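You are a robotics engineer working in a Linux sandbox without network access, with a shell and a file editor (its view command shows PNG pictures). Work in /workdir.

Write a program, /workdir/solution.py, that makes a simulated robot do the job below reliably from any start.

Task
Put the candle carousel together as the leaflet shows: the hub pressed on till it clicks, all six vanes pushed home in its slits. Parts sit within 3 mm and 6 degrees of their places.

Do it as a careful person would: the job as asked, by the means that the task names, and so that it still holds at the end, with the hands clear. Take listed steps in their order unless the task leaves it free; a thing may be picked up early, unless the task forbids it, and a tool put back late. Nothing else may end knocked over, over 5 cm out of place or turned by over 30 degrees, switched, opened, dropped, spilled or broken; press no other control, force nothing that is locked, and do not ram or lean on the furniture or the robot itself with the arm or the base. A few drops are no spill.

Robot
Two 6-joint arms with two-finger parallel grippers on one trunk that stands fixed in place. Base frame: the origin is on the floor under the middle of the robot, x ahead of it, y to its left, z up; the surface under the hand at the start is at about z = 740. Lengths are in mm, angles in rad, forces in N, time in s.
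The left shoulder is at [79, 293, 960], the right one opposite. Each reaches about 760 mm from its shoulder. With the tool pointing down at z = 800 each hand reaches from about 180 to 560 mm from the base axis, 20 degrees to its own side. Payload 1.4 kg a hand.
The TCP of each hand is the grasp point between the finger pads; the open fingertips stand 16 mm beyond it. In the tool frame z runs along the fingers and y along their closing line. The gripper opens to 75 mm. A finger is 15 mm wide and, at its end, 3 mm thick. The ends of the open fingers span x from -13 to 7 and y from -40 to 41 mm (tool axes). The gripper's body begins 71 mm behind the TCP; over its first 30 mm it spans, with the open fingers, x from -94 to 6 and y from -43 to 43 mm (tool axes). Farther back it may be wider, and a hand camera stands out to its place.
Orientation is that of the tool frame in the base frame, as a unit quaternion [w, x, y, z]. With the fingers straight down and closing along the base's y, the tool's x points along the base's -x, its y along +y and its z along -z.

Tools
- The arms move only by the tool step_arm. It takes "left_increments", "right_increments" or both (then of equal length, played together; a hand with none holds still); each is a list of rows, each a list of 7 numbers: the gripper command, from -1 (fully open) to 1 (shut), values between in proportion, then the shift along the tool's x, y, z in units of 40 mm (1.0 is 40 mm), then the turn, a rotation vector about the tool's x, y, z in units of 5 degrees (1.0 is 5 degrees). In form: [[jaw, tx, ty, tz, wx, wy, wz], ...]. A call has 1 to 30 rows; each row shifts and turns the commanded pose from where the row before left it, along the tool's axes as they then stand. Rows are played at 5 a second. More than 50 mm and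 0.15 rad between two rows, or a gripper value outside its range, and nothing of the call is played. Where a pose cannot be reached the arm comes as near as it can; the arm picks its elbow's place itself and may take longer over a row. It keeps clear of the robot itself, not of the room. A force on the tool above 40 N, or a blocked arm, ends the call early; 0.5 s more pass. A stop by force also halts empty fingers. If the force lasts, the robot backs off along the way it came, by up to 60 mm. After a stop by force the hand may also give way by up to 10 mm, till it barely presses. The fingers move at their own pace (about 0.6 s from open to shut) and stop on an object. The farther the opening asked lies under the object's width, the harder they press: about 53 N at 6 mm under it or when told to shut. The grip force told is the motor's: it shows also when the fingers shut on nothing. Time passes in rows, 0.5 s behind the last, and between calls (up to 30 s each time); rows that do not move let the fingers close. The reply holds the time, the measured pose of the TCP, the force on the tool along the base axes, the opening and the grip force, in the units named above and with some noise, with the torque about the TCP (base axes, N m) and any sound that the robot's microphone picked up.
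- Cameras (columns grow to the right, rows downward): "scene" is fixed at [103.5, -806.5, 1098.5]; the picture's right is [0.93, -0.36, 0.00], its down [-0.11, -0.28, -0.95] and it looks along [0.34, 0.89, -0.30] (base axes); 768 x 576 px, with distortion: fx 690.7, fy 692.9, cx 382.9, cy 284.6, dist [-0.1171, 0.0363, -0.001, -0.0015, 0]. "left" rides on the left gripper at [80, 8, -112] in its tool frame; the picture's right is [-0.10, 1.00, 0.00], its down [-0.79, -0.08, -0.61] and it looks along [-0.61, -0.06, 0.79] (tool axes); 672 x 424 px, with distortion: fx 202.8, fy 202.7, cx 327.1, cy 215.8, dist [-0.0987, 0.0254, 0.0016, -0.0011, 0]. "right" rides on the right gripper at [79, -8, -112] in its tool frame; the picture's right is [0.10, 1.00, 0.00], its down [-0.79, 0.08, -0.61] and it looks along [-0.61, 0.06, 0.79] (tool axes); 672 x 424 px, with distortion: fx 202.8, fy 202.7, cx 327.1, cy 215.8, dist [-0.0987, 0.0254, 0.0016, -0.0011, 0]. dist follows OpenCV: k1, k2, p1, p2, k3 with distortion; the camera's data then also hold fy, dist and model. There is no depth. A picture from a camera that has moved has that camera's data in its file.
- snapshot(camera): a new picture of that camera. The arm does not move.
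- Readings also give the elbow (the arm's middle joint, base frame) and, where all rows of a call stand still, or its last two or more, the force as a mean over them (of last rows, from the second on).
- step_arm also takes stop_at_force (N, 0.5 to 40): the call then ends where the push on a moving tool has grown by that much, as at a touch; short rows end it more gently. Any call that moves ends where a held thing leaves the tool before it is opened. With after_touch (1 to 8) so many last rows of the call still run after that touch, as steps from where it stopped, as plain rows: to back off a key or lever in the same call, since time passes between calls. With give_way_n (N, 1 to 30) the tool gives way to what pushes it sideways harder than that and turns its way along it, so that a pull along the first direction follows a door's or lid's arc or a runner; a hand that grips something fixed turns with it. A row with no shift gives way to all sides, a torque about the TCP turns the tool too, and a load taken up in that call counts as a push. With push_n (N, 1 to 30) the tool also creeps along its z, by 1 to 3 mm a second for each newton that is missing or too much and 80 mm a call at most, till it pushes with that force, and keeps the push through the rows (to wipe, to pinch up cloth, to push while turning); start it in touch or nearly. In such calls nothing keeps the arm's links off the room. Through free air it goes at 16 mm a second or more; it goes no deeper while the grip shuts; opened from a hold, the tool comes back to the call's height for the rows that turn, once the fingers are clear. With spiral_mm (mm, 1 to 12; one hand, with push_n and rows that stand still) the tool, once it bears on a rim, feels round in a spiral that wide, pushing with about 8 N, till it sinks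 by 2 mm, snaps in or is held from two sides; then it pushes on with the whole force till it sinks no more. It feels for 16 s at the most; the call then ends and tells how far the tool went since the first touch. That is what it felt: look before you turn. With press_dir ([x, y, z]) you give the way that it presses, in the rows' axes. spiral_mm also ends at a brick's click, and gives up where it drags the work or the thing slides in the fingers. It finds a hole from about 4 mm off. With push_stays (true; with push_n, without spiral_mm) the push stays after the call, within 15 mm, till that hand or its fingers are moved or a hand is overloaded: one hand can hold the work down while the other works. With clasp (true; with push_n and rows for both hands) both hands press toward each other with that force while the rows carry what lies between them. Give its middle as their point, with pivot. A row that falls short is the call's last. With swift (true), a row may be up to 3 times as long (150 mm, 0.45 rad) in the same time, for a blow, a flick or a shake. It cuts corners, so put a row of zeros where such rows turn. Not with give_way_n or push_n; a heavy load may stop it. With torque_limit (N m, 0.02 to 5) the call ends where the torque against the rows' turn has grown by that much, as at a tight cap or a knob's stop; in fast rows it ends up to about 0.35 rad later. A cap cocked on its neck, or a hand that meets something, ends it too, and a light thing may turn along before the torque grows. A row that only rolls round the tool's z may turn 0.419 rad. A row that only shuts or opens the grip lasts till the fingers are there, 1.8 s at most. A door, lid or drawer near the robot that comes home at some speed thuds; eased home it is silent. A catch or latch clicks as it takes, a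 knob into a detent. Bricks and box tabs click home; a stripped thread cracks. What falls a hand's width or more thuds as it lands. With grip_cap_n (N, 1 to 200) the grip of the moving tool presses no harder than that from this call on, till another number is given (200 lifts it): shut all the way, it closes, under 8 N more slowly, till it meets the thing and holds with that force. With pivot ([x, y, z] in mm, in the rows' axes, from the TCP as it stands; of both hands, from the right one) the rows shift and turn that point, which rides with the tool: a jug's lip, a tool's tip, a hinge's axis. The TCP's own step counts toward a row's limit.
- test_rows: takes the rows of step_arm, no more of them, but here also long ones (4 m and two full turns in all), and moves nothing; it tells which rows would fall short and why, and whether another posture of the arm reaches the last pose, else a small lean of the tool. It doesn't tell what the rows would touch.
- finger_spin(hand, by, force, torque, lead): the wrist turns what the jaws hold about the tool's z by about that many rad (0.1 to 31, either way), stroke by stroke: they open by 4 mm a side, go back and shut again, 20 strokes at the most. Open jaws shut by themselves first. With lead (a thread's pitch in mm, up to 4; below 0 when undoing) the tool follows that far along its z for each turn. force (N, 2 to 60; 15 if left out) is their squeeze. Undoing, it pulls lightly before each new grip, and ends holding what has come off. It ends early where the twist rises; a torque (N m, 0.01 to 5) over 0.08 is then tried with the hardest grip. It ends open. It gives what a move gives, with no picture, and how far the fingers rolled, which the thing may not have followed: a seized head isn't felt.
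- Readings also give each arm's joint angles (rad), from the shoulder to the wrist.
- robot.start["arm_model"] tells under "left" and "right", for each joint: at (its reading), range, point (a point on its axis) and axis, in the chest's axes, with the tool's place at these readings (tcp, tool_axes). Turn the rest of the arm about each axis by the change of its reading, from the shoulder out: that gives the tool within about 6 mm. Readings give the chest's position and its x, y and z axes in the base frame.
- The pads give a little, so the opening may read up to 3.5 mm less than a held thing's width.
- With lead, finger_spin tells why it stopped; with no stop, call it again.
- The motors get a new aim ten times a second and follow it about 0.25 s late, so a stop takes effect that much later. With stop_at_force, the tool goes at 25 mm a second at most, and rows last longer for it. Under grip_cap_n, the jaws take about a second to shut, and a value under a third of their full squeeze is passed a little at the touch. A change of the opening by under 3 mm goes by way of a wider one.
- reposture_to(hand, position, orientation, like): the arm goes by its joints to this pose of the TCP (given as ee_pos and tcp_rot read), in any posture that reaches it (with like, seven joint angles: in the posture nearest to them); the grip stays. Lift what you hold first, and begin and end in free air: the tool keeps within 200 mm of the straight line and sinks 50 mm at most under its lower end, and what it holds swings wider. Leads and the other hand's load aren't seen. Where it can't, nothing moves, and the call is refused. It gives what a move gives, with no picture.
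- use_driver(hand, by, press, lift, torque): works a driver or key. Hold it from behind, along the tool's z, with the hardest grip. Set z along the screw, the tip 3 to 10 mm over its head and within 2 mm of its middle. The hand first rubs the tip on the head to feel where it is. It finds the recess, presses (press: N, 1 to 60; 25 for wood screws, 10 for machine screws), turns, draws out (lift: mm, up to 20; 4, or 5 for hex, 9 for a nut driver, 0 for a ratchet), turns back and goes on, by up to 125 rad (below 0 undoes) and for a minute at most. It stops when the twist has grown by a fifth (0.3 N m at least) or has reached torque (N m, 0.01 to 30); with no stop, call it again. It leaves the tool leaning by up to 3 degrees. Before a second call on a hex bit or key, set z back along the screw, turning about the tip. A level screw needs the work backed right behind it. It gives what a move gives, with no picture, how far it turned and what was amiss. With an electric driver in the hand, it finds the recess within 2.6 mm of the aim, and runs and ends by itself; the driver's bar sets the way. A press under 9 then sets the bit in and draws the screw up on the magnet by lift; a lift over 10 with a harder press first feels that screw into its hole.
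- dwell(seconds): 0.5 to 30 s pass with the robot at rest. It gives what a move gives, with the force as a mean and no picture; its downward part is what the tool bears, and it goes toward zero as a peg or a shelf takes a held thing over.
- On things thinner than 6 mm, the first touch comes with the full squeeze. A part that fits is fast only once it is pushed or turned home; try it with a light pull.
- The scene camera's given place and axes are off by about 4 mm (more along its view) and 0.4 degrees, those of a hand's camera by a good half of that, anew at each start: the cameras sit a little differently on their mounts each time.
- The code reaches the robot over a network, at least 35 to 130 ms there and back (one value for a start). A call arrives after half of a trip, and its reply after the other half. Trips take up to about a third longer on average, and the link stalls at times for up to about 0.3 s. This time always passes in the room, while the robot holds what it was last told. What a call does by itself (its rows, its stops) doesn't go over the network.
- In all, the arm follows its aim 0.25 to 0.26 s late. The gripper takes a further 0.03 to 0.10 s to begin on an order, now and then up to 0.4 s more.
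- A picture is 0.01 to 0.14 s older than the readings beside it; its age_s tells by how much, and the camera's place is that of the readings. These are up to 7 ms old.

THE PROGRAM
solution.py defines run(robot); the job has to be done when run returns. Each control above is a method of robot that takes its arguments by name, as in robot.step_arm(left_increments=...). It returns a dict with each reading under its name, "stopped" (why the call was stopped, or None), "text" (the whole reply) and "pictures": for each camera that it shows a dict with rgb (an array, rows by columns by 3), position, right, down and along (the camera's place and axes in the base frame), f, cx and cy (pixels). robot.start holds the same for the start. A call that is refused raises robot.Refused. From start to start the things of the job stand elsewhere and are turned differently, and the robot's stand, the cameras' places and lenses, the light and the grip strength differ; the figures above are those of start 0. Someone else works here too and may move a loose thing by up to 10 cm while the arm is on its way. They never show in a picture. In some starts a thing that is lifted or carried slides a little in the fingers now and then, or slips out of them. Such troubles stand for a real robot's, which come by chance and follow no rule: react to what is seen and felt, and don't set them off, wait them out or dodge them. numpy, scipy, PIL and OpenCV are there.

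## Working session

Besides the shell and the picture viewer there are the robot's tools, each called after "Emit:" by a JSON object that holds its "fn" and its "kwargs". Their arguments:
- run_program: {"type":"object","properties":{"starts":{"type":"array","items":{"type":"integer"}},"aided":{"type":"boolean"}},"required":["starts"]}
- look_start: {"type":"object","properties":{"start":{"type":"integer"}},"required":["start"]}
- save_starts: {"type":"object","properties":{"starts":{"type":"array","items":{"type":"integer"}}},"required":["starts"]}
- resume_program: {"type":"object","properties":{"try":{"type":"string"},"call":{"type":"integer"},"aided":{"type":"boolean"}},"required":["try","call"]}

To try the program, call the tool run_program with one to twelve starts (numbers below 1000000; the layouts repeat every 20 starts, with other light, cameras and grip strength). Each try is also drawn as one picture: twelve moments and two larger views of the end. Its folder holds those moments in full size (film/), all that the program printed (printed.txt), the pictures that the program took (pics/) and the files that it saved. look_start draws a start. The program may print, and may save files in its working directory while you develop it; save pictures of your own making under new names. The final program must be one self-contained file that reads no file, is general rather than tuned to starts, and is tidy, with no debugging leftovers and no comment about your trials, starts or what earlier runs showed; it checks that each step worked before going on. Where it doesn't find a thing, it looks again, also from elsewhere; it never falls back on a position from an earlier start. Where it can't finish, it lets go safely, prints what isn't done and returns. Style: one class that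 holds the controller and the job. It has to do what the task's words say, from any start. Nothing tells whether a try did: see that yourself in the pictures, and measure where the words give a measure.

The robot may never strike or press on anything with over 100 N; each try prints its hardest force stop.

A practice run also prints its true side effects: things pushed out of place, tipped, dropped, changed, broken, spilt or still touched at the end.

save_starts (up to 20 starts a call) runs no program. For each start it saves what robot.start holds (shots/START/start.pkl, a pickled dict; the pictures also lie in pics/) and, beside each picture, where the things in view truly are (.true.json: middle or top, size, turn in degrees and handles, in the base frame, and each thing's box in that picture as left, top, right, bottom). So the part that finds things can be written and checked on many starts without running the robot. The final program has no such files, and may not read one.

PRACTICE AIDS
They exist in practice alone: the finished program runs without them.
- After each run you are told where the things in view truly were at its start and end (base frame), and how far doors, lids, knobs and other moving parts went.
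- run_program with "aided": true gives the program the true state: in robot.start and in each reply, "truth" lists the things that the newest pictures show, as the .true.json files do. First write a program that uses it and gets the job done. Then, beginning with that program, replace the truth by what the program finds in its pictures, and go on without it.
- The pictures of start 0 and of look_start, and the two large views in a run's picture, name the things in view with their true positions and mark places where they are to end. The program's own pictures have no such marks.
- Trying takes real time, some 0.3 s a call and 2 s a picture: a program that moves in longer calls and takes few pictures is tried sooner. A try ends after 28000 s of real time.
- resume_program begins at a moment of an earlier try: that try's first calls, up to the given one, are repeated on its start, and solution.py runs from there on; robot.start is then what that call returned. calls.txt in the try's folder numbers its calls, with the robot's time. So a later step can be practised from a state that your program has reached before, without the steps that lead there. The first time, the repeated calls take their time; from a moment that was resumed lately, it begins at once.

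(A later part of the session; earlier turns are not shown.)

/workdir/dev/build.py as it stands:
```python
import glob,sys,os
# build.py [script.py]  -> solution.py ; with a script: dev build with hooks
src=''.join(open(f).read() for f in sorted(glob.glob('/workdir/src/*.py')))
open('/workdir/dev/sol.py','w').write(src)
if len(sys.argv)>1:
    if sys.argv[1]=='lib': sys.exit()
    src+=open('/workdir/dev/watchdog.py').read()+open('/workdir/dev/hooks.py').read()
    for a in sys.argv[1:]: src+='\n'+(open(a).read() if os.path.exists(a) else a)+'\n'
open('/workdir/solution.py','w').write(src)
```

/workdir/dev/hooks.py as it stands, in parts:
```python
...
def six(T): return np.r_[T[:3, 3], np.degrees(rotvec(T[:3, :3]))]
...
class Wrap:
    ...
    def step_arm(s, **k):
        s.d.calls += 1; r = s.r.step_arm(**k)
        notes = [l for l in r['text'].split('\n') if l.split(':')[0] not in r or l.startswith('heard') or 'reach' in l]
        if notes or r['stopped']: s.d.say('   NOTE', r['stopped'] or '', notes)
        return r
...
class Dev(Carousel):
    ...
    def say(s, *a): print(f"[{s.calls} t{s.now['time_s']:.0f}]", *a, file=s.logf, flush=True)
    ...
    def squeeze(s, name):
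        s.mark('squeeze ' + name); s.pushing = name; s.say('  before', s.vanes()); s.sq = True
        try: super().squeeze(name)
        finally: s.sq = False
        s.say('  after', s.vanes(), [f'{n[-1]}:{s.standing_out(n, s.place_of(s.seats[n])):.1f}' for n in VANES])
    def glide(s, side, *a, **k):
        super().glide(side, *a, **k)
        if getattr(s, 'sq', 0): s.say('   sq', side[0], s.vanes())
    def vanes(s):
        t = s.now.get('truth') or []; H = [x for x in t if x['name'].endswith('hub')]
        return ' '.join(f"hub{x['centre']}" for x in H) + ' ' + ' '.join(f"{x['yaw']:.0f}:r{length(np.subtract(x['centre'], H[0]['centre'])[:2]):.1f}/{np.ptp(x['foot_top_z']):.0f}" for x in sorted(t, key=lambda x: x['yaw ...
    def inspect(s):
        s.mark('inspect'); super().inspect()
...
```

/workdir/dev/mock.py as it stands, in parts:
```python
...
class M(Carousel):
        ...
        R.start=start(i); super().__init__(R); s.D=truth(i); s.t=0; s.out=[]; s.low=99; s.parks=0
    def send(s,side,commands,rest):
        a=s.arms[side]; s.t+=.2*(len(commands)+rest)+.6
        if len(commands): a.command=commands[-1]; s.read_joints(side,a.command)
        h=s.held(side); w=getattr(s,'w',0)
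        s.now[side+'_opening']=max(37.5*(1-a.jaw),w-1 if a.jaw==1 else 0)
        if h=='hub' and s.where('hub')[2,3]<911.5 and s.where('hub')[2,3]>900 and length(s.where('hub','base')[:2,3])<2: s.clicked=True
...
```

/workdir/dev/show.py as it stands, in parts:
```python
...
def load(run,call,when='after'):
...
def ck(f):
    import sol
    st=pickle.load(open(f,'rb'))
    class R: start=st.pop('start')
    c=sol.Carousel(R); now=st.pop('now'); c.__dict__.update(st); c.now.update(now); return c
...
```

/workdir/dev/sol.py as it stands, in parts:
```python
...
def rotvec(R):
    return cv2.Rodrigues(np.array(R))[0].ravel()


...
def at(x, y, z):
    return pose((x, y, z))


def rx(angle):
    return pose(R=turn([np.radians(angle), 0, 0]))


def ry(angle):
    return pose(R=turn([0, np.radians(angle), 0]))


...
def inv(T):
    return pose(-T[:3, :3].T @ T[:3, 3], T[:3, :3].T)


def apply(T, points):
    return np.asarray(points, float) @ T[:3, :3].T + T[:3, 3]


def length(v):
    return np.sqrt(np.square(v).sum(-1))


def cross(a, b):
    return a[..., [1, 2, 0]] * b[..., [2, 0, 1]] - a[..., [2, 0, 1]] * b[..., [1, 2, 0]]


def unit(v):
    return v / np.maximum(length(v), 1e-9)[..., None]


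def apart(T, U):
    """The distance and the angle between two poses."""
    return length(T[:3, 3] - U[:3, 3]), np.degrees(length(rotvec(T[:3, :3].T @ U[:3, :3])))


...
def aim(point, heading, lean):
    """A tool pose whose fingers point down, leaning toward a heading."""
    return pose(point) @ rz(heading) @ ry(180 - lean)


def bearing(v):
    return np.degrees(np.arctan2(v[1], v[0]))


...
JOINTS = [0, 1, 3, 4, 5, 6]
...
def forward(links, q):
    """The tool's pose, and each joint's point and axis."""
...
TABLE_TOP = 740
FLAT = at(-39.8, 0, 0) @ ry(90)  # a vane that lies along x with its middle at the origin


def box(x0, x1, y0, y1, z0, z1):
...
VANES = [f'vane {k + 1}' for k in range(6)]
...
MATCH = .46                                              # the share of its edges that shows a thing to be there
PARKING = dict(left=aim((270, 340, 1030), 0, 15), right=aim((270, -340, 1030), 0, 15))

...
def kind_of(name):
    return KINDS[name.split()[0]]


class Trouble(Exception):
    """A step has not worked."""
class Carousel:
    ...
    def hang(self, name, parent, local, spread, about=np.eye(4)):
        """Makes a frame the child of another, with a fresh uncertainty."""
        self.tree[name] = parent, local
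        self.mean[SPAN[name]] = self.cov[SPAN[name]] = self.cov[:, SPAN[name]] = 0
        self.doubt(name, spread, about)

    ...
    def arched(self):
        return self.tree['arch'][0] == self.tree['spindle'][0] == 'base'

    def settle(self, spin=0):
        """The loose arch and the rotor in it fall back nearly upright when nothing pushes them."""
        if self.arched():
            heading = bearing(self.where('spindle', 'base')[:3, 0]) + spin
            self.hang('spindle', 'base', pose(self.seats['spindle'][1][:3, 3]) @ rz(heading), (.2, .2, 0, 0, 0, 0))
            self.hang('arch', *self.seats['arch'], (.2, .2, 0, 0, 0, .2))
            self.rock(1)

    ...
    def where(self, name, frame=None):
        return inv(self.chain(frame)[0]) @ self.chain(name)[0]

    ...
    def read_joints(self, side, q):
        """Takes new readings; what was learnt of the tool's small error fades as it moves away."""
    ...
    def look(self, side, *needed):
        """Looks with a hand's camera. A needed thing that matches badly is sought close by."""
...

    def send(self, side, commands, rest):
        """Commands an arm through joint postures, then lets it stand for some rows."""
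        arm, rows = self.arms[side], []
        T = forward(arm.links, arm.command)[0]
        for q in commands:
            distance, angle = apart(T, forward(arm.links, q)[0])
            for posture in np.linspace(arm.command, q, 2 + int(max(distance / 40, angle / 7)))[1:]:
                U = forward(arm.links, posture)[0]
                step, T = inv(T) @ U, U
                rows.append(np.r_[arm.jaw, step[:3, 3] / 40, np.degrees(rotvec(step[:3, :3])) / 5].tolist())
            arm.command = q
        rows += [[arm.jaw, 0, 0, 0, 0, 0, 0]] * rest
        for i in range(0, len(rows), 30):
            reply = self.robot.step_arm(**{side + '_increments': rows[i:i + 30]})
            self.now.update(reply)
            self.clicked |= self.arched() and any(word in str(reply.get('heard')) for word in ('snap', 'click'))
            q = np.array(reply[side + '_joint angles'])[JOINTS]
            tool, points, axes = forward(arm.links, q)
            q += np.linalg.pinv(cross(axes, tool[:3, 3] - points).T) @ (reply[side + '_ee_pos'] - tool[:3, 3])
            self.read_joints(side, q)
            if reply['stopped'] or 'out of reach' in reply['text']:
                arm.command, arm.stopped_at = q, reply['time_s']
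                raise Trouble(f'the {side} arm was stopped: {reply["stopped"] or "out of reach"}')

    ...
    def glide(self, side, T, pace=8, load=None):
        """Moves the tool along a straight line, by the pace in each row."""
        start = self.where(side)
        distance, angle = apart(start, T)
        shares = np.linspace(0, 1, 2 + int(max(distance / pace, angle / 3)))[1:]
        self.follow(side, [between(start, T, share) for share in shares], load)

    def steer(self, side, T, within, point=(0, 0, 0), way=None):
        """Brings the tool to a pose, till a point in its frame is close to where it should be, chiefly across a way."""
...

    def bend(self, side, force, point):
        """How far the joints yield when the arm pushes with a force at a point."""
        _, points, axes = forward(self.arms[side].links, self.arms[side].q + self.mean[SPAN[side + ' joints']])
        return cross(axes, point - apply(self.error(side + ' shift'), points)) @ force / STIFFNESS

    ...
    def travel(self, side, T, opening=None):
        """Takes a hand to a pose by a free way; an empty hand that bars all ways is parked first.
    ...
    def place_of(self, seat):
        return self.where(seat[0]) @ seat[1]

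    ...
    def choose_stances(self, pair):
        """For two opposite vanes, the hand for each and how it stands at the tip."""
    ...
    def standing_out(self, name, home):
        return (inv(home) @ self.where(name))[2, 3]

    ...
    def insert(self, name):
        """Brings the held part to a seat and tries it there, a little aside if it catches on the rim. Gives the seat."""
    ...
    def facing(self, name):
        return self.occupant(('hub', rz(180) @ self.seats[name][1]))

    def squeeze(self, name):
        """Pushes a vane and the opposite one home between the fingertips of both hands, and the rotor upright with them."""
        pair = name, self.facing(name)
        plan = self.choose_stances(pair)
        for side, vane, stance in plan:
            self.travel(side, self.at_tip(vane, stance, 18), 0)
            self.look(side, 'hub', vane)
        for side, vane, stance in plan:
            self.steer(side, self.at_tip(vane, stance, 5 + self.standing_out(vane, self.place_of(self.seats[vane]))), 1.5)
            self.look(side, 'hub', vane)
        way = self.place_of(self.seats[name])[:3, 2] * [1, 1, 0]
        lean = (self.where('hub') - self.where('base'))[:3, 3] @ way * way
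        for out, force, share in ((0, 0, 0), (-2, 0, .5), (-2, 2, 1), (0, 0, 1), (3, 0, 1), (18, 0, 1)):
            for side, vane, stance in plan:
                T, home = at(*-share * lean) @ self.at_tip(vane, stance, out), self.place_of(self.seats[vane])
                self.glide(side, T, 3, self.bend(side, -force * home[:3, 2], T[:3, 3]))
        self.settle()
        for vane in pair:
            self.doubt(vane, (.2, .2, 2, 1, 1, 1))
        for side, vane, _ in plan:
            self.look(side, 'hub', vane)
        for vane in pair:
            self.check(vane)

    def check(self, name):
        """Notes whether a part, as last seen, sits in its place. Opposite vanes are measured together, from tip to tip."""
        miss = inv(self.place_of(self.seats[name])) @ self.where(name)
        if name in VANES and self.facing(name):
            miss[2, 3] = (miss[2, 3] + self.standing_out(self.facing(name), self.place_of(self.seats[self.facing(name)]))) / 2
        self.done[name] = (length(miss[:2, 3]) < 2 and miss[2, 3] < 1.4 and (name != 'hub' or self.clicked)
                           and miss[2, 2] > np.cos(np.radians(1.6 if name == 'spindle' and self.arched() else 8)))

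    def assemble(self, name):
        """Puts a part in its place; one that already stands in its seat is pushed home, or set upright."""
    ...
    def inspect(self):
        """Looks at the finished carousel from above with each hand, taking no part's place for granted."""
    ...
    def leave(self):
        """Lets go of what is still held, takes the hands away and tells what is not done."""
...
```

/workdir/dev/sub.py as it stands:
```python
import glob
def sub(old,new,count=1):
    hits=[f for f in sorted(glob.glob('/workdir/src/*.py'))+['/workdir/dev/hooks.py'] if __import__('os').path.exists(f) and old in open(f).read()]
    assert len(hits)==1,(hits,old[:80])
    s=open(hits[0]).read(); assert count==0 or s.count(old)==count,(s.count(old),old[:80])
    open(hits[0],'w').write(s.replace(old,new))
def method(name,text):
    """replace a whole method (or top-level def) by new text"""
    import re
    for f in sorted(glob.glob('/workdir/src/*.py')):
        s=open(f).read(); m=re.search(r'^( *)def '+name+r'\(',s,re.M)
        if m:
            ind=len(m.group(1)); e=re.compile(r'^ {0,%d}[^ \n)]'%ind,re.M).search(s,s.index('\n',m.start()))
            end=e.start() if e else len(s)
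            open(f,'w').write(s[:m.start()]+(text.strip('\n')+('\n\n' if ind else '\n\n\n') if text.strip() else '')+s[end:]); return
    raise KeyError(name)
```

```bash
cd /workdir; tail -45 runs/015_start0/solution.py | cut -c1-260; head -90 runs/015_start0/log.txt | cut -c1-260
```

```text
            if o:
                g = c.clearance(s, q, 75, R, None, 200)
                if g < 95: sel.append(q)
                if g < -10 or len(sel) == 29: break
            elif sel: break
        if len(sel) < 15 or c.clearance(s, sel[0], 75, R, None, 200) < 80: continue
        T = T0; rows = []
        for q in sel:
            U = forward(arm.links, q)[0]; step, T = inv(T) @ U, U
            rows.append(np.r_[-1, step[:3, 3] / 40, np.degrees(rotvec(step[:3, :3])) / 5].tolist())
        try: r = c.robot.r.test_rows(left_increments=rows)
        except Exception as e: r = dict(text=repr(e))
        out.append((sel, r['text']))
    pickle.dump(dict(out=out, right=c.arms['right'].q, cmd=c.arms['right'].command), open('probe.pkl', 'wb')); c.say('probe', len(out), out[0][1][:300])
def script(c):
    for n in VANES: c.hang(n, 'rest', at(*HOMES[n][1:]) @ FLAT, KINDS['vane'].play, inv(FLAT))
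    name = 'hub'; s = 'left'; c.ps = None
    seat = min((('spindle', at(0, 0, 164) @ rz(60 * k)) for k in range(6)), key=lambda x: apart(c.where('spindle') @ x[1], c.where('hub'))[1])
    c.look('left'); home = c.place_of(seat); c.steer(s, c.track(name, home, 14), .5); c.push(name, home, -3); c.finish(name, seat, home)
    holds = KINDS['vane'].holds; KINDS['vane'].holds = [(inv(FLAT) @ aim((19, 0, 0), 180, 30) @ at(0, 0, -10), 32, 0)]
    c.swung = lambda home, share=1: home; c.swing = lambda name, home: home
    name = 'vane 1'; r = 'right'; c.grip(name); c.lift(name); seat, home = c.insert(name); c.push(name, home, -3); c.press(name, home, -.5, 0)
    c.park(s); c.check('probe'); probe(c)
    try:
        K = min(range(6), key=lambda k: abs(bearing((c.where('hub') @ slit(k))[:3, 0]) + 81))
        G = rz(60 * K) @ aim((0, 0, 20), -30, 50) @ at(0, 0, -8)
        c.set_opening(s, 66); c.travel(s, c.where('hub') @ G @ at(0, 0, -45))
        for back in (25, 0): c.look(s); c.steer(s, c.where('hub') @ G @ at(0, 0, -back), .7)
        c.set_opening(s, 52, 1); c.set_opening(s, 0, 3); c.say(c.now['left_opening'], c.tr())
        TL = c.where(s); way = -home[:3, 2]; P = c.where('hub')[:3, 3] + [0, 0, 12]
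        for f in (3, 6, 10, 14, 18, 22, 26, 29, 22, 14, 7, 2, 0):
            c.glide(r, c.track(name, home, 0), load=c.bend(r, f * way, P))
            c.glide(s, TL, load=c.bend(s, -f * way, P))
            c.say('F', f, round(c.standing_out(name, home), 1), c.now['right_contact_force'], c.now['left_contact_force'], c.tr())
        for o in (2, 4, 6, 8, 4, 1):
            c.press(name, home, o, 0); c.say('pull', o, c.tr())
    except Trouble as e: c.say('exp', e)
    c.set_opening(s, 62, 3)
    try: c.glide(s, c.where(s) @ at(0, 0, -40), 6)
    except Trouble as e: c.say('exp', e)
    c.park(s); c.loosen(name); c.settle(); c.look(r)
    c.finish(name, seat, c.place_of(seat))
    KINDS['vane'].holds = holds; del c.swung, c.swing
    c.work()

[377 t533]   look l ar:177/80 ba:195/90 ca1:17/94 ca2:18/93 hu:141/83 re:246/74 sp:149/87 va1:25/92 va2:21/92 va4:16/92 va5:14/89  | hu [ -1.8  -0.8 194.1] true[ 1.1 -1.3 -1.1] tilt1
[380 t537]   steer 3 [-0.2  0.3 -0.5] 0.1deg
[389 t546]    NOTE  ['heard: snap']
[390 t549]   push 13.0/0.3 11.3/1.0@2 9.2/2.0@2 8.1/1.9@2 7.3/2.0@2 7.1/1.9@2 4.5/2.3@4 2.7/2.8@4 0.8/1.3@4 1.7/0.8 
[390 t549] ===== finish hub real 45
[390 t549]   push  
[393 t553]   look l ar:148/80 ba:185/90 bl:15/89 ca1:16/94 ca2:17/92 hu:120/91 re:254/70 sp:130/89 va1:18/91 va2:20/92 va4:12/92 va5:12/90  | hu [ -0.7   0.9 182.4] true[ 0.7 -0.9  0.6] tilt0
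[394 t553]   look r ar:75/83 bl:98/88 fi:14/92 hu:95/80 sp:21/84  | hu [ -0.9   0.9 183.2] true[ 0.9 -0.9 -0.2] tilt0
[394 t553]   DONE hub [-0.1 -0.   0.4  0.4  0.2  0.4] ar[413 26 824]83/0 hu[414 26 923]-141/0
[394 t553] ===== pick vane 1 real 55
[395 t558]   travel right [ 345.3 -224.6  815.3] head 81 lean 31 leeway 0.74
[396 t558]   look r ar:68/75 ba:56/83 bl:22/86 ca1:24/75 re:459/80 sp:60/79 va1:30/91 va2:29/87 va3:27/84 va4:57/92 va5:43/91 va6:24/90  | va1 [214.4 -34.9  22. ] true[-0.8  1.7 -0. ] tilt0
[397 t562]   steer 1 [ 0.4 -0.3  0.5] 0.5deg
[398 t562]   look r ar:41/72 ba:55/84 bl:18/77 ca1:25/63 re:424/80 sp:54/80 va1:28/91 va2:29/84 va3:28/88 va4:71/91 va5:50/91 va6:23/88  | va1 [214.3 -34.9  22. ] true[-0.6  1.7 -0. ] tilt0
[404 t569]   steer 6 [-0.4 -0.4 -0.5] 0.3deg
[409 t575]   look r ar:38/68 ba:49/85 ca1:24/81 re:465/82 sp:36/81 va1:42/87 va2:34/86 va3:30/91 va4:49/92 va5:33/90 va6:17/91  | va1 [213.1 -33.   53.2] true[ 0.3  1.8 -0.2] tilt0
[409 t575] ===== place vane 1 real 84
[410 t580]   travel left [ 268.9  338.1 1030.5] head 0 lean 16 leeway 0.22
[411 t584]   travel right [424.5 -79.9 929.1] head 56 lean 44 leeway 0.70
[412 t584]   look r ar:85/81 ba:159/84 bl:43/91 ca1:26/92 ca2:25/83 hu:78/84 re:97/92 sp:96/83 va1:42/85  | va1 [ 85.   23.1 181.1] true[ 1.9 -0.4  0.9] tilt35
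[416 t597]   travel left [362.4 111.4 977.6] head 31 lean 49 leeway 0.54
[417 t597]   look l ar:193/87 ba:58/90 bl:94/90 hu:131/79 sp:77/88 va1:37/85  | va1 [ 86.4  23.2 181.8] true[-0.6  0.4 -0.8] tilt35
[418 t600]   steer 1 [0.3 0.1 0.8] 0.4deg
[419 t600]   look r ar:92/83 ba:161/86 bl:52/91 ca1:26/90 ca2:25/86 hu:79/76 re:48/92 sp:113/81 va1:42/85  | va1 [ 68.2  20.  184.8] true[-0.  -0.5  0.2] tilt35
[420 t600]   look l ar:185/88 ba:59/91 bl:94/90 hu:133/80 sp:78/89 va1:42/88  | va1 [ 68.5  20.  184.8] true[-0.3 -0.6  0.2] tilt35
[421 t602]   steer 1 [-0.2  0.4 -0.3] 0.2deg
[425 t606]   push 11.5/0.7 9.6/0.5 7.4/0.5 5.2/0.3 ar[413 26 824]83/0 va[423 -31 924]-81/35r58.9 hu[413 27 923]-141/0
[426 t606]   look r ar:98/82 ba:182/85 bl:53/89 ca1:27/91 ca2:26/88 hu:78/75 re:25/89 sp:110/82 va1:34/82  | va1 [ 55.2  15.9 183.6] true[ 0.2 -0.1  0.4] tilt35
[427 t606]   look l ar:185/88 ba:58/88 bl:94/90 hu:125/83 sp:79/88 va1:36/85  | va1 [ 55.8  16.  184. ] true[-0.3 -0.1  0. ] tilt35
[432 t613]   push 3.8/0.3 1.8/0.9 0.0/0.4 -1.6/0.5 -3.8/0.7 ar[413 28 825]83/1 va[421 -22 923]-81/36r52.8 hu[412 30 923]-140/2
[434 t618]   travel left [ 270.6  339.8 1028. ] head 2 lean 15 leeway 0.23
[434 t618] ===== probe real 170
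[434 t618] probe 84 every row is in reach
[435 t694]   travel left [430.   71.  966.3] head -111 lean 51 leeway 0.11
[436 t694]   look l ar:152/74 ba:80/82 ca1:28/93 ca2:28/93 hu:116/81 re:183/73 sp:114/84 va3:13/88  | va1 [ 49.6  16.  184.4] true[ 0.1 -1.8 -0.4] tilt36
[439 t699]   steer 3 [0.2 0.5 0.6] 0.2deg
[440 t699]   look l ar:159/74 ba:76/80 ca1:31/91 ca2:25/94 hu:133/83 re:185/74 sp:110/84 va2:13/89 va3:13/88  | va1 [ 49.6  16.  184.5] true[ 0.  -1.8 -0.5] tilt36
[443 t703]   steer 3 [0.4 0.2 0.2] 0.3deg
[445 t706] 47.2 ar[414 27 824]83/0 va[421 -24 924]-82/35r52.5 hu[414 28 924]-142/1
[447 t708] F 3 -2.1 [2.2, -0.1, 0.3] [4.1, 1.1, 0.3] ar[414 27 824]83/0 va[422 -25 923]-82/35r53.6 hu[414 28 923]-142/1
[449 t710] F 6 -3.1 [-0.6, -5.4, -1.5] [-6.5, 6.3, -2.2] ar[414 27 824]83/0 va[422 -24 923]-82/35r52.6 hu[414 28 924]-141/1
[451 t712] F 10 -4.4 [1.7, -7.7, 0.6] [-1.3, 7.6, -1.0] ar[414 27 824]83/0 va[422 -24 924]-82/35r52.6 hu[414 28 924]-141/1
[453 t714] F 14 -5.2 [-0.7, -11.8, 1.3] [-0.2, 11.5, 0.7] ar[414 27 824]83/0 va[422 -24 924]-82/35r52.6 hu[414 28 924]-141/1
[455 t716] F 18 -6.7 [3.2, -13.5, 1.2] [-0.5, 13.9, -0.5] ar[414 27 824]83/0 va[422 -24 924]-82/35r52.6 hu[414 28 924]-141/1
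[457 t718] F 22 -7.3 [-1.2, -18.0, -2.4] [5.3, 13.9, 2.4] ar[414 27 824]83/0 va[422 -24 924]-82/35r52.6 hu[414 28 924]-142/1
[459 t720] F 26 -8.3 [-2.3, -22.2, -1.4] [-1.6, 20.3, -1.3] ar[414 27 824]83/0 va[422 -24 924]-82/35r52.6 hu[414 28 924]-141/1
[461 t722] F 29 -9.3 [1.4, -22.9, 0.2] [-11.1, 25.0, -2.2] ar[414 27 824]83/0 va[422 -24 924]-82/35r52.6 hu[414 28 924]-141/1
[463 t725] F 22 -6.0 [1.5, -15.5, 2.1] [1.8, 13.4, 1.0] ar[414 26 824]84/0 va[422 -26 923]-82/35r53.6 hu[414 27 924]-141/0
[465 t727] F 14 -3.0 [2.6, -8.7, 0.8] [4.3, 7.2, 0.7] ar[414 26 824]84/0 va[422 -26 924]-82/35r52.6 hu[414 26 924]-141/0
[467 t729] F 7 -1.3 [-2.4, -6.8, 0.2] [5.7, 3.1, 0.8] ar[414 26 824]84/0 va[422 -26 923]-82/35r52.6 hu[414 26 924]-141/0
[469 t731] F 2 -0.3 [1.6, -1.7, 1.8] [-6.9, 2.5, 0.7] ar[414 26 824]84/0 va[422 -26 923]-82/35r53.6 hu[414 27 924]-141/0
[471 t733] F 0 0.6 [0.3, 0.3, -0.5] [5.9, -1.0, -0.3] ar[414 26 824]84/0 va[422 -26 923]-81/35r53.6 hu[414 27 923]-141/0
[472 t734] pull 2 ar[414 26 824]84/0 va[422 -26 923]-81/35r52.6 hu[414 26 924]-141/0
[473 t735] pull 4 ar[414 26 824]84/0 va[422 -26 923]-81/35r52.6 hu[414 26 924]-141/0
[474 t736] pull 6 ar[414 26 824]84/0 va[422 -28 923]-81/35r54.6 hu[414 26 924]-141/0
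[475 t737] pull 8 ar[414 26 824]84/0 va[423 -29 923]-81/35r55.7 hu[414 26 924]-141/0
[476 t738] pull 4 ar[414 26 824]84/0 va[423 -29 923]-81/35r55.7 hu[414 26 924]-141/0
[477 t739] pull 1 ar[414 26 824]84/0 va[422 -27 923]-81/35r53.6 hu[414 26 924]-141/0
[483 t753]   travel left [ 269.8  336.2 1027.8] head -2 lean 15 leeway 0.22
[484 t753]   look r ar:91/79 ba:178/86 bl:58/90 ca1:26/90 ca2:24/86 hu:75/76 re:21/89 sp:115/84 va1:26/80  | va1 [ 51.9  14.3 182.1] true[-0.2  0.1  0.9] tilt35
[484 t753] ===== finish vane 1 real 534
[489 t759]   push -0.4/0.3 -1.8/1.2 -3.4/1.1 -3.4/1.1 -7.6/1.2@2 ar[413 29 826]83/3 va[421 -18 925]-81/35r52.8 hu[412 34 925]-139/3
[489 t759]   push  ar[413 29 826]83/3 va[421 -18 925]-81/35r52.8 hu[412 34 925]-139/3
[493 t764]   look r ar:103/83 ba:164/87 bl:46/91 ca1:24/91 ca2:23/89 hu:88/80 re:39/87 sp:84/86 va1:41/92  | va1 [ 50.8  16.  179.4] true[0.6 0.4 0.6] tilt35
[494 t764]   look l ar:112/78 ba:92/85 bl:141/87 ca1:16/93 fi:13/93 hu:57/87 re:117/69 sp:88/81 va1:15/93  | va1 [ 50.8  16.1 179.4] true[0.6 0.3 0.6] tilt35
[494 t764]   DONE vane 1 [ 0.   0.1 -0.3  4.6  3.3  0.6] ar[414 26 824]83/0 va[424 -27 920]-80/35r53.9 hu[414 26 923]-138/0
[494 t764] ===== pick vane 1 real 557
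[495 t768]   travel right [392.7 -50.2 968.5] head 18 lean 36 leeway 0.96
[496 t768]   look r ar:91/82 ba:146/91 bl:34/89 ca1:19/88 hu:90/85 re:133/92 sp:104/82 va1:69/92  | va1 [ 51.1  16.2 179.5] true[0.3 0.2 0.5] tilt35
[497 t770]   steer 1 [-1.5 -1.4  0. ] 0.2deg
[498 t770]   look r ar:77/85 ba:152/90 bl:18/75 ca1:23/91 hu:97/87 re:129/90 sp:89/87 va1:76/92 va2:12/91  | va1 [ 51.   16.1 179.4] true[0.4 0.3 0.6] tilt35
[500 t774]   steer 2 [ 0.4 -0.5 -0.2] 0.2deg
[502 t776] ===== finish vane 1 real 574
[503 t778]   push -3.6/0.2 ar[414 26 824]83/0 va[426 -24 923]-78/34r53.4 hu[414 28 923]-137/1
[504 t781]   swing ar[413 26 824]83/1 va[448 -11 924]-47/34r53.0 hu[411 27 924]-105/1
[505 t782]   push -5.0/0.8 ar[413 26 824]83/1 va[448 -11 923]-47/34r53.0 hu[411 27 923]-105/1
[509 t786]   look r ar:91/73 ba:156/90 bl:91/91 fi:12/93 hu:96/89 re:224/84 sp:86/88 va1:69/90 va2:49/89 va3:27/90  | va1 [ 34.2  41.4 179.3] true[0.  0.1 0.7] tilt35
[510 t786]   look l ar:113/78 ba:101/89 bl:141/88 ca1:16/94 fi:13/93 hu:58/80 re:117/73 sp:74/84  | va1 [ 34.3  41.5 179.5] true[-0.1 -0.1  0.5] tilt35
[510 t786]   DONE vane 1 [ 0.   0.1  0.3  4.3  3.4 -0.3] ar[414 26 824]83/0 va[451 -13 920]-47/35r53.1 hu[415 26 923]-105/0
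[510 t786] ===== pick vane 2 real 599
[511 t794]   travel right [ 410.8 -209.3  821.6] head 55 lean 1 leeway 0.69
[512 t794]   look r ba:52/80 re:521/91 va2:58/91 va3:59/92 va4:54/62 va5:75/88 va6:46/90  | va2 [219.2  27.7  22. ] true[-1.2  2.1 -0. ] tilt0
[513 t796]   steer 1 [-1.   0.7  0.7] 0.3deg
[514 t796]   look r ba:25/72 re:488/89 va2:63/88 va3:43/90 va4:60/66 va5:65/89 va6:47/91  | va2 [219.2  27.7  22. ] true[-1.2  2.1 -0. ] tilt0
[515 t799]   steer 1 [-0.6 -0.3 -0.3] 0.3deg
[520 t805]   look r ba:24/62 re:486/91 va2:77/89 va3:57/92 va4:58/66 va5:64/89 va6:47/88  | va2 [219.1  27.6  50.6] true[-1.1  2.2  0.4] tilt0
[520 t805] ===== place vane 2 real 624
[521 t810]   travel right [378.6 -70.5 931.8] head -16 lean 35 leeway 0.74
[522 t810]   look r ar:57/85 ba:107/91 bl:13/92 ca1:20/84 hu:50/75 re:252/92 sp:53/89 va1:24/93 va2:74/93 va3:34/91  | va2 [ 85.2 -16.9 182.2] true[0.5 0.2 0.8] tilt35
[526 t822]   travel left [ 486.8  110.1 1013.6] head -30 lean 20 leeway 0.11
```

```bash
cd /workdir; cat > dev/droop.py <<'E'
import pickle,glob,sys,numpy as np
np.set_printoptions(precision=1,suppress=True,linewidth=200)
def rows(run):
    for f in sorted(glob.glob(run+'/lk_*.pkl')):
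        d=pickle.load(open(f,'rb')); T=d['truth']; H=[t for t in T if t['name'].endswith('hub') and t['centre'][2]>900]
        if not H: continue
        h=H[0]; V={}
        for t in T:
            if t['name'].endswith('vane') and t['centre'][2]>900 and np.hypot(*np.subtract(t['centre'],h['centre'])[:2])<58:
                a=t['yaw']-h['yaw']; k=int(round(a/60))%6; V[k]=((a+30)%60-30,t['centre'][2]-h['centre'][2],np.ptp(t['foot_top_z']),t['tilt'])
        yield int(f[-8:-4]),d['now']['time_s'],h['tilt'],V,d
if __name__=='__main__':
  for run in sys.argv[1:]:
    last=None
    for c,t,tilt,V,d in rows('runs/'+run):
        held=[n for n,(p,_) in d['after'][0].items() if p=='right' and n.startswith('vane')]
        s=f'tilt{tilt} '+' '.join(f'{k}:{v[0]:+.0f}/{v[1]:.0f}/{v[2]:.0f}' for k,v in sorted(V.items()))
        if V and s!=last: print(c,f't{t:.0f}',s,held)
        last=s
E
python3 dev/droop.py 018_start128
```

```text
289 t501 tilt0 1:+0/0/22 ['vane 1']
294 t506 tilt1 1:+1/0/22 ['vane 1']
299 t516 tilt0 1:-1/-3/28 []
331 t566 tilt1 0:+0/0/22 1:-3/-3/29 ['vane 2']
332 t566 tilt1 0:+0/0/22 1:-3/-4/29 ['vane 2']
337 t573 tilt2 0:+0/1/22 1:-2/-3/28 ['vane 2']
342 t584 tilt3 0:-1/-5/30 1:-2/-6/34 []
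371 t632 tilt3 0:+0/-5/30 1:-2/-6/34 5:+1/0/21 ['vane 3']
376 t638 tilt3 0:-2/-5/30 1:-2/-7/33 5:+1/0/21 ['vane 3']
381 t649 tilt3 0:-3/-6/34 1:-2/-5/33 5:+1/-4/28 []
410 t695 tilt3 0:-2/-6/34 1:-2/-5/33 5:+0/-5/30 ['vane 4']
411 t695 tilt3 0:-2/-6/34 1:-2/-5/33 5:-1/-5/30 ['vane 4']
418 t704 tilt3 0:-3/-7/34 1:-2/-5/33 4:+1/1/21 5:-3/-5/30 ['vane 4']
419 t704 tilt3 0:-2/-7/34 1:-2/-5/33 4:+2/1/22 5:-2/-5/30 ['vane 4']
423 t715 tilt1 0:-3/-4/31 1:-3/-3/30 4:+3/-2/25 5:-3/-5/31 []
453 t764 tilt1 0:-2/-4/31 1:-2/-3/30 3:+3/0/22 4:+2/-2/26 5:-2/-5/31 ['vane 5']
454 t764 tilt1 0:-2/-4/31 1:-2/-3/30 3:+3/0/22 4:+1/-3/27 5:-2/-5/31 ['vane 5']
459 t771 tilt2 0:-3/-5/33 1:-2/-4/32 3:+1/1/21 4:-1/-2/26 5:-3/-5/31 ['vane 5']
460 t771 tilt2 0:-2/-6/33 1:-2/-4/31 3:+1/1/21 4:-1/-2/27 5:-3/-5/31 ['vane 5']
464 t783 tilt0 0:-2/-4/30 1:-2/-4/30 3:+1/-2/26 4:-2/-4/29 5:-2/-4/30 []
488 t826 tilt0 0:-2/-4/30 1:-2/-4/29 2:+1/-1/23 3:+0/-3/27 4:-2/-4/30 5:-2/-4/30 ['vane 6']
489 t826 tilt0 0:-2/-4/30 1:-2/-4/29 2:+1/0/23 3:+0/-3/27 4:-2/-4/30 5:-2/-4/30 ['vane 6']
494 t832 tilt2 0:-2/-5/32 1:-2/-3/30 2:+1/0/22 3:-1/-2/26 4:-2/-4/31 5:-2/-6/33 ['vane 6']
498 t838 tilt0 0:-2/-4/29 1:-2/-4/30 2:+1/-3/27 3:-2/-4/30 4:-2/-3/29 5:-2/-3/29 []
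526 t881 tilt0 0:-2/-3/29 1:-2/-3/29 2:-1/-3/29 3:-2/-4/30 4:-2/-4/29 5:-2/-3/29 []
554 t932 tilt0 0:-2/-4/29 1:-3/-4/30 2:-3/-3/29 3:-2/-3/29 4:-3/-4/29 5:-3/-4/30 []
576 t971 tilt0 0:-2/-4/29 1:-2/-4/30 2:-2/-4/29 3:-2/-3/29 4:-2/-3/29 5:-2/-3/29 []
612 t1040 tilt0 0:-2/-3/29 1:-2/-4/30 2:-2/-4/30 3:-2/-4/30 4:-2/-3/29 5:-2/-3/29 []
```

```bash
cd /workdir; cat > /tmp/dr2.py <<'E'
import sys; sys.path.insert(0,'dev')
from droop import *
fin=[]; q=[]
for run in sorted(glob.glob('runs/018_*')):
    R=list(rows(run)); hist={}
    for c,t,tilt,V,d in R:
        held=any(p=='right' and n.startswith('vane') for n,(p,_) in d['after'][0].items())
        for k,v in V.items(): hist.setdefault(k,[]).append((t,(-v[0]+1.745)/.819,v[2],held,tilt))
    out=[]
    for k,h in sorted(hist.items(),key=lambda x:x[1][0][0]):
        i=next((i for i,x in enumerate(h) if not x[3]),None)
        if i is None: continue
        t0=h[i][0]; s=''
        for dt in (0,30,50,70,120):
            x=[y for y in h if y[0]<=t0+dt+.1][-1]; s+=f'{x[1]:.0f},'
        out.append(s[:-1])
        j=next((j for j in range(i,len(h)) if h[j][0]>t0+25),None)
        if j and h[i][1]<3: q.append((h[j][0]-t0,h[j][1]-h[i][1],h[i][1]))
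    print(run[-3:],'  '.join(out))
    if len(R[-1][3])==6: fin+= [v for c,t,tilt,V,d in R[-12:] if tilt==0 for v in V.values()]
fin=np.array(fin); print(len(fin),fin.mean(0).round(2).tolist()); q=np.array(q); print(len(q),q.mean(0),q[:,1].sum()/q[:,0].sum()*60,'deg/min')
E
python3 /tmp/dr2.py
```

```text
124 2,2,2,6,5  6,6,6,5,5  5,5,5,6,5  5,5,5,6,6  3,3,3,5,5  1,1,1,5,5
125 5,5,5,6,5  3,3,3,3,5  -0,-0,-0,6,5  -2,-2,2,5,5  1,1,1,5,6  2,2,5,5,5
126 -0,-0,3,5,5  2,2,2,2,5  -0,-0,2,6,5  5,5,5,5,5  1,1,1,1,5  -0,-0,2,2,5
127 1,1,2,5,5  2,2,6,5,5  1,1,1,3,5  -0,-0,1,5,6  3,3,3,5,5  1,1,2,2,6
128 3,3,6,5,5  3,3,2,6,5  1,1,3,6,5  -2,-2,1,5,5  1,1,3,5,5  1,1,3,3,6
129 3,3,5,5,5  2,2,2,6,5  -0,-0,2,5,5  -0,-0,-0,6,6  -0,-0,-0,-0,1  1,1,3,3,5
130 5,5,5,5,6  -2,-2,2,5,5  -0,-0,-0,2,5  -2,-2,-2,1,5  1,1,1,6,6  1,1,5,5,5
131 -0,-0,1,5,6  3,3,5,5,5  5,5,5,6,5  3,3,6,5,5  5,5,5,5,5  6,6,5,5,5
132 5,5,5,5,5  1,1,2,5,5  2,2,2,6,5  -3,-3,-3,2,6  1,1,2,6,5  1,1,3,3,5
133 6,6,6,6,6  1,3,3,6,6  2,2,5,5,5  3,3,3,5,5  3,3,3,5,5  1,1,1,3,5
134 2,2,2,5,5  2,2,2,2,5  2,2,3,6,5  2,2,2,6,6  2,2,2,5,5  3,3,3,5,5
135 5,5,6,6,5  3,3,5,5,6  3,3,3,6,5  5,5,5,6,6  1,1,1,1,1
756 [-2.15, -3.55, 29.46, 36.88]
45 [30.   0.1  0.7] 0.27139391442569927 deg/min
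```

```bash
cd /workdir
cat dev/resume.py; ls runs/018_start128 | grep ck_ | tr '\n' ' '; sed -n '495,500p' runs/018_start128/calls.txt | cut -c1-150; grep -n "self.send(" src/*.py dev/*.py | grep -v sol.py
```

```text
# resume.py ck_file script.py -> dev build that starts from that checkpoint
import sys,zlib,base64,os
s=base64.b64encode(zlib.compress(open(sys.argv[1],'rb').read())).decode()
open('/tmp/state.py','w').write(f"STATE = '{s}'\n"); os.system('python3 /workdir/dev/build.py /tmp/state.py '+' '.join(sys.argv[2:]))
ck_0000_recover.pkl ck_0004_pickspindle.pkl ck_0015_placespindle.pkl ck_0035_finishspindle.pkl ck_0045_pickarch.pkl ck_0058_placearch.pkl ck_0097_finisharch.pkl ck_0105_pickcandle1.pkl ck_0124_placecandle1.pkl ck_0141_finishcandle1.pkl ck_0152_pickcandle2.pkl ck_0164_placecandle2.pkl ck_0192_finishcandle2.pkl ck_0198_pickhub.pkl ck_0201_recover.pkl ck_0206_pickhub.pkl ck_0224_placehub.pkl ck_0250_finishhub.pkl ck_0261_pickvane1.pkl ck_0273_placevane1.pkl ck_0290_finishvane1.pkl ck_0300_pickvane2.pkl ck_0311_placevane2.pkl ck_0332_finishvane2.pkl ck_0343_pickvane3.pkl ck_0355_placevane3.pkl ck_0372_finishvane3.pkl ck_0382_pickvane4.pkl ck_0394_placevane4.pkl ck_0411_finishvane4.pkl ck_0424_pickvane5.pkl ck_0435_placevane5.pkl ck_0454_finishvane5.pkl ck_0465_pickvane6.pkl ck_0476_placevane6.pkl ck_0489_finishvane6.pkl ck_0499_squeezevane1.pkl ck_0527_squeezevane2.pkl ck_0555_squeezevane3.pkl ck_0577_pickfinial.pkl ck_0589_placefinial.pkl ck_0613_finishfinial.pkl ck_0619_inspect.pkl ck_0633_end.pkl 495 833.7 s snapshot
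496 835.8 s step_arm
497 838.0 s step_arm
498 838.1 s snapshot
499 839.5 s snapshot
500 842.5 s step_arm
src/5_move.py:33:        self.send(side, [q + arm.sag + (0 if load is None else load) for q in path], 1)
src/5_move.py:37:                    self.send(side, [], 3)
src/5_move.py:85:            self.send(side, [], rows)
```

```bash
cd /workdir; export OMP_NUM_THREADS=1; cat > /tmp/ed.py <<'E'
import sys; sys.path.insert(0,'/workdir/dev')
from sub import *
method('send','''
    def rows(self, side, commands):
        """The rows that take an arm's command through joint postures."""
        arm, rows = self.arms[side], []
        T = forward(arm.links, arm.command)[0]
        for q in commands:
            distance, angle = apart(T, forward(arm.links, q)[0])
            for posture in np.linspace(arm.command, q, 2 + int(max(distance / 40, angle / 7)))[1:]:
                U = forward(arm.links, posture)[0]
                step, T = inv(T) @ U, U
                rows.append(np.r_[arm.jaw, step[:3, 3] / 40, np.degrees(rotvec(step[:3, :3])) / 5].tolist())
            arm.command = q
        return rows

    def send(self, commands, rest):
        """Commands one arm or both through their joint postures, then lets them stand for some rows."""
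        rows = {side: self.rows(side, path) for side, path in commands.items()}
        count = max(map(len, rows.values())) + rest
        for side in rows:
            rows[side] += [[self.arms[side].jaw, 0, 0, 0, 0, 0, 0]] * (count - len(rows[side]))
        for i in range(0, count, 30):
            reply = self.robot.step_arm(**{side + '_increments': rows[side][i:i + 30] for side in rows})
            self.now.update(reply)
            self.clicked |= self.arched() and any(word in str(reply.get('heard')) for word in ('snap', 'click'))
            for side in rows:
                q = np.array(reply[side + '_joint angles'])[JOINTS]
                tool, points, axes = forward(self.arms[side].links, q)
                q += np.linalg.pinv(cross(axes, tool[:3, 3] - points).T) @ (reply[side + '_ee_pos'] - tool[:3, 3])
                self.read_joints(side, q)
            if reply['stopped'] or 'out of reach' in reply['text']:
                for arm in map(self.arms.get, rows):
                    arm.command, arm.stopped_at = arm.q, reply['time_s']
                raise Trouble(f'a move was stopped: {reply["stopped"] or "out of reach"}')
''')
sub("self.send(side, [q + arm.sag + (0 if load is None else load) for q in path], 1)","self.send({side: [q + arm.sag + (0 if load is None else load) for q in path]}, 1)")
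sub("self.send(side, [], 3)","self.send({side: []}, 3)")
sub("self.send(side, [], rows)","self.send({side: []}, rows)")
sub('''    def bend(self, side, force, point):''','''    def ease(self, goals, rows):
        """Moves both tools together by a short way, each to a pose at which it pushes with a force."""
        commands = {}
        for side, (T, force) in goals.items():
            arm, q = self.arms[side], self.posture(side, T, self.arms[side].q)
            if q is None:
                raise Trouble(f'the {side} hand cannot reach that far')
            commands[side] = np.linspace(arm.command, q + arm.sag + self.bend(side, force, T[:3, 3]), rows + 1)[1:]
        self.send(commands, 0)

    def bend(self, side, force, point):''')
method('at_tip','''
    def outward(self, name):
        return unit(self.place_of(self.seats[name])[:3, 2] * [1, 1, 0])

    def at_tip(self, name, stance, out):
        """The tool's pose when the side of its shut fingers is so far off a vane's tip."""
        way, (sign, slant, lean) = self.outward(name), stance
        T = aim(apply(self.where(name), VANE_TIP) + out * way, bearing(way) + 90 * sign + slant, lean)
        return T @ rx(-10 * sign) @ at(4, -4.7 * sign, -6)
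''')
method('squeeze','''
    def squeeze(self, name):
        """Pushes a vane and the opposite one home between the fingertips of both hands, and raises their tips level.

        It is done slowly: friction alone holds a vane up in the play of its slit, and a jolt makes the others sink.
        """
        pair = name, self.facing(name)
        plan = self.choose_stances(pair)
        for side, vane, stance in plan:
            self.travel(side, self.at_tip(vane, stance, 18), 0)
            self.look(side, 'hub', vane)
        for side, vane, stance in plan:
            self.steer(side, self.at_tip(vane, stance, 5), 1.5)
            self.look(side, 'hub', vane)
        lean = (self.where('hub') - self.where('base'))[:3, 3] @ self.outward(name) * self.outward(name)
        for out, force, height, share in STAGES:
            goals = {}
            for side, vane, stance in plan:
                home, way = self.place_of(self.seats[vane]), self.outward(vane)
                rise = 0 if height is None else apply(home - self.where(vane), VANE_TIP)[2] + height
                T = at(*-share * lean + [0, 0, rise]) @ self.at_tip(vane, stance, out - self.standing_out(vane, home))
                goals[side] = T, -force * way
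            self.ease(goals, ROWS)
        for side, vane, stance in plan:
            self.glide(side, at(*13 * self.outward(vane)) @ self.where(side))
        self.settle()
        for vane in pair:
            self.hang(vane, 'hub', self.seats[vane][1] @ kind_of(vane).droop, (.3, .3, 2, 2.5, 1, 1.5))
        for side, vane, _ in plan:
            self.look(side, 'hub', vane)
        for vane in pair:
            self.check(vane)
''')
sub("FLAT = at(-39.8, 0, 0) @ ry(90)  # a vane that lies along x with its middle at the origin\n","FLAT = at(-39.8, 0, 0) @ ry(90)  # a vane that lies along x with its middle at the origin\nVANE_TIP = 0, 0, 83\n")
sub("PARKING = dict(","STAGES, ROWS = ((-2, 0, None, .5), (-2, 2, None, 1), (-2, 2, 1.5, 1), (-2, 2, -3, 1), (0, 0, -3, 1), (5, 0, -3, 1)), 12\nPARKING = dict(")
sub('''    def glide(s, side, *a, **k):
        super().glide(side, *a, **k)
        if getattr(s, 'sq', 0): s.say('   sq', side[0], s.vanes())
''','''    def ease(s, goals, rows):
        super().ease(goals, rows); out = ''
        for side, (T, F) in goals.items():
            d = (s.where(side) - T)[:3, 3]; way = unit((T - s.where('hub'))[:3, 3] * [1, 1, 0])
            out += f" {side[0]}[{d @ way:+.1f} {cross(way, d)[2]:+.1f} {d[2]:+.1f}] z{T[2, 3] - s.where('hub')[2, 3]:.1f}"
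        s.say('   sq', s.vanes(), out)
''')
sub('''        return ' '.join(f"hub{x['centre']}" for x in H) + ' ' + ' '.join(f"{x['yaw']:.0f}:r{length(np.subtract(x['centre'], H[0]['centre'])[:2]):.1f}/{np.ptp(x['foot_top_z']):.0f}" for x in sorted(t, key=lambda x: x['yaw']) if H and x['name'].endswith('vane'))
''','''        if not H: return ''
        h = H[0]; V = sorted((x for x in t if x['name'].endswith('vane') and x['centre'][2] > 850), key=lambda x: round((x['yaw'] - h['yaw']) / 60) % 6)
        return f"hub{np.array(h['centre']).astype(int)}{h['yaw']:.0f}/{h['tilt']} " + ' '.join(f"{(x['yaw'] - h['yaw'] + 30) % 60 - 30:+.0f}/{np.ptp(x['foot_top_z']):.0f}/{length(np.subtract(x['centre'], h['centre'])[:2]):.0f}" for x in V)
    def seen(s): return ' '.join(f"{n[-1]}:" + '%.1f/%.1f/%.1f' % tuple(six(inv(s.place_of(s.seats[n])) @ s.where(n))[2:5]) for n in VANES if n in s.seats)
''')
sub('''s.say('  after', s.vanes(), [f'{n[-1]}:{s.standing_out(n, s.place_of(s.seats[n])):.1f}' for n in VANES])''','''s.say('  after', s.vanes(), '|', s.seen())''')
E
python3 /tmp/ed.py; sed -i 's/def send(s,side,commands,rest):/def send(s,cmds,rest):\n      for side,commands in cmds.items():/' dev/mock.py; python3 - <<'E'
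p='/workdir/dev/mock.py'; s=open(p).read(); print(s[s.index('    def send'):s.index('    def bend')])
E
cat > /tmp/x1.py <<'E'
LIMIT = 2400
def script(c):
    global STAGES, ROWS
    for n in ('vane 1', 'vane 2', 'vane 3'): c.squeeze(n)
    c.assemble('finial'); c.say('  after finial', c.vanes(), c.seen())
    c.inspect(); c.say('  after inspect', c.vanes(), c.seen())
    STAGES = ((-2, 0, None, .5), (-2, 1, None, 1), (-2, 1, -1, 1), (0, 0, -1.5, 1), (5, 0, -1.5, 1)); ROWS = 24
    for n in ('vane 1', 'vane 2', 'vane 3'): c.squeeze(n)
    c.inspect(); c.say('  after inspect', c.vanes(), c.seen())
    c.leave()
E
python3 dev/build.py lib; cat > /tmp/t.py <<'E'
import sys,time; sys.path.insert(0,'/workdir/dev')
from show import *; from sol import *
import sol
np.set_printoptions(precision=1,suppress=True,linewidth=190)
c=ck('/workdir/runs/018_start128/ck_0499_squeezevane1.pkl')
def send(cmds,rest):
    for s,p in cmds.items():
        r=c.rows(s,p); c.read_joints(s,c.arms[s].command-c.arms[s].sag); c.now[s+'_opening']=37.5*(1-c.arms[s].jaw); print(s,len(r),c.where(s)[:3,3])
c.send=send; c.look=lambda *a:0
t=time.time(); c.squeeze('vane 1'); print(time.time()-t)
E
timeout 200 python3 /tmp/t.py
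```

```text
    def send(s,cmds,rest):
      for side,commands in cmds.items():
        a=s.arms[side]; s.t+=.2*(len(commands)+rest)+.6
        if len(commands): a.command=commands[-1]; s.read_joints(side,a.command)
        h=s.held(side); w=getattr(s,'w',0)
        s.now[side+'_opening']=max(37.5*(1-a.jaw),w-1 if a.jaw==1 else 0)
        if h=='hub' and s.where('hub')[2,3]<911.5 and s.where('hub')[2,3]>900 and length(s.where('hub','base')[:2,3])<2: s.clicked=True

right 0 [359.  -42.5 957.4]
right 15 [290.5  -5.  919.4]
left 0 [ 412.5  123.  1012.9]
left 25 [520.8  49.1 916.7]
right 3 [302.6  -2.3 919.4]
left 3 [508.   46.9 916.7]
right 12 [310.7  -0.4 919.4]
left 12 [500.6  45.3 916.7]
right 12 [316.9   3.  921. ]
left 12 [493.5  44.9 916.4]
right 12 [316.6   2.9 930.2]
left 12 [493.9  44.9 925.7]
right 12 [317.    3.1 925.8]
left 12 [493.4  44.9 921.2]
right 12 [309.   -0.8 924.2]
left 12 [502.7  45.8 921.5]
right 12 [304.1  -1.9 924.2]
left 12 [507.6  46.9 921.5]
right 2 [291.4  -4.8 924.2]
left 2 [520.3  49.7 921.5]
1.7180194854736328
```

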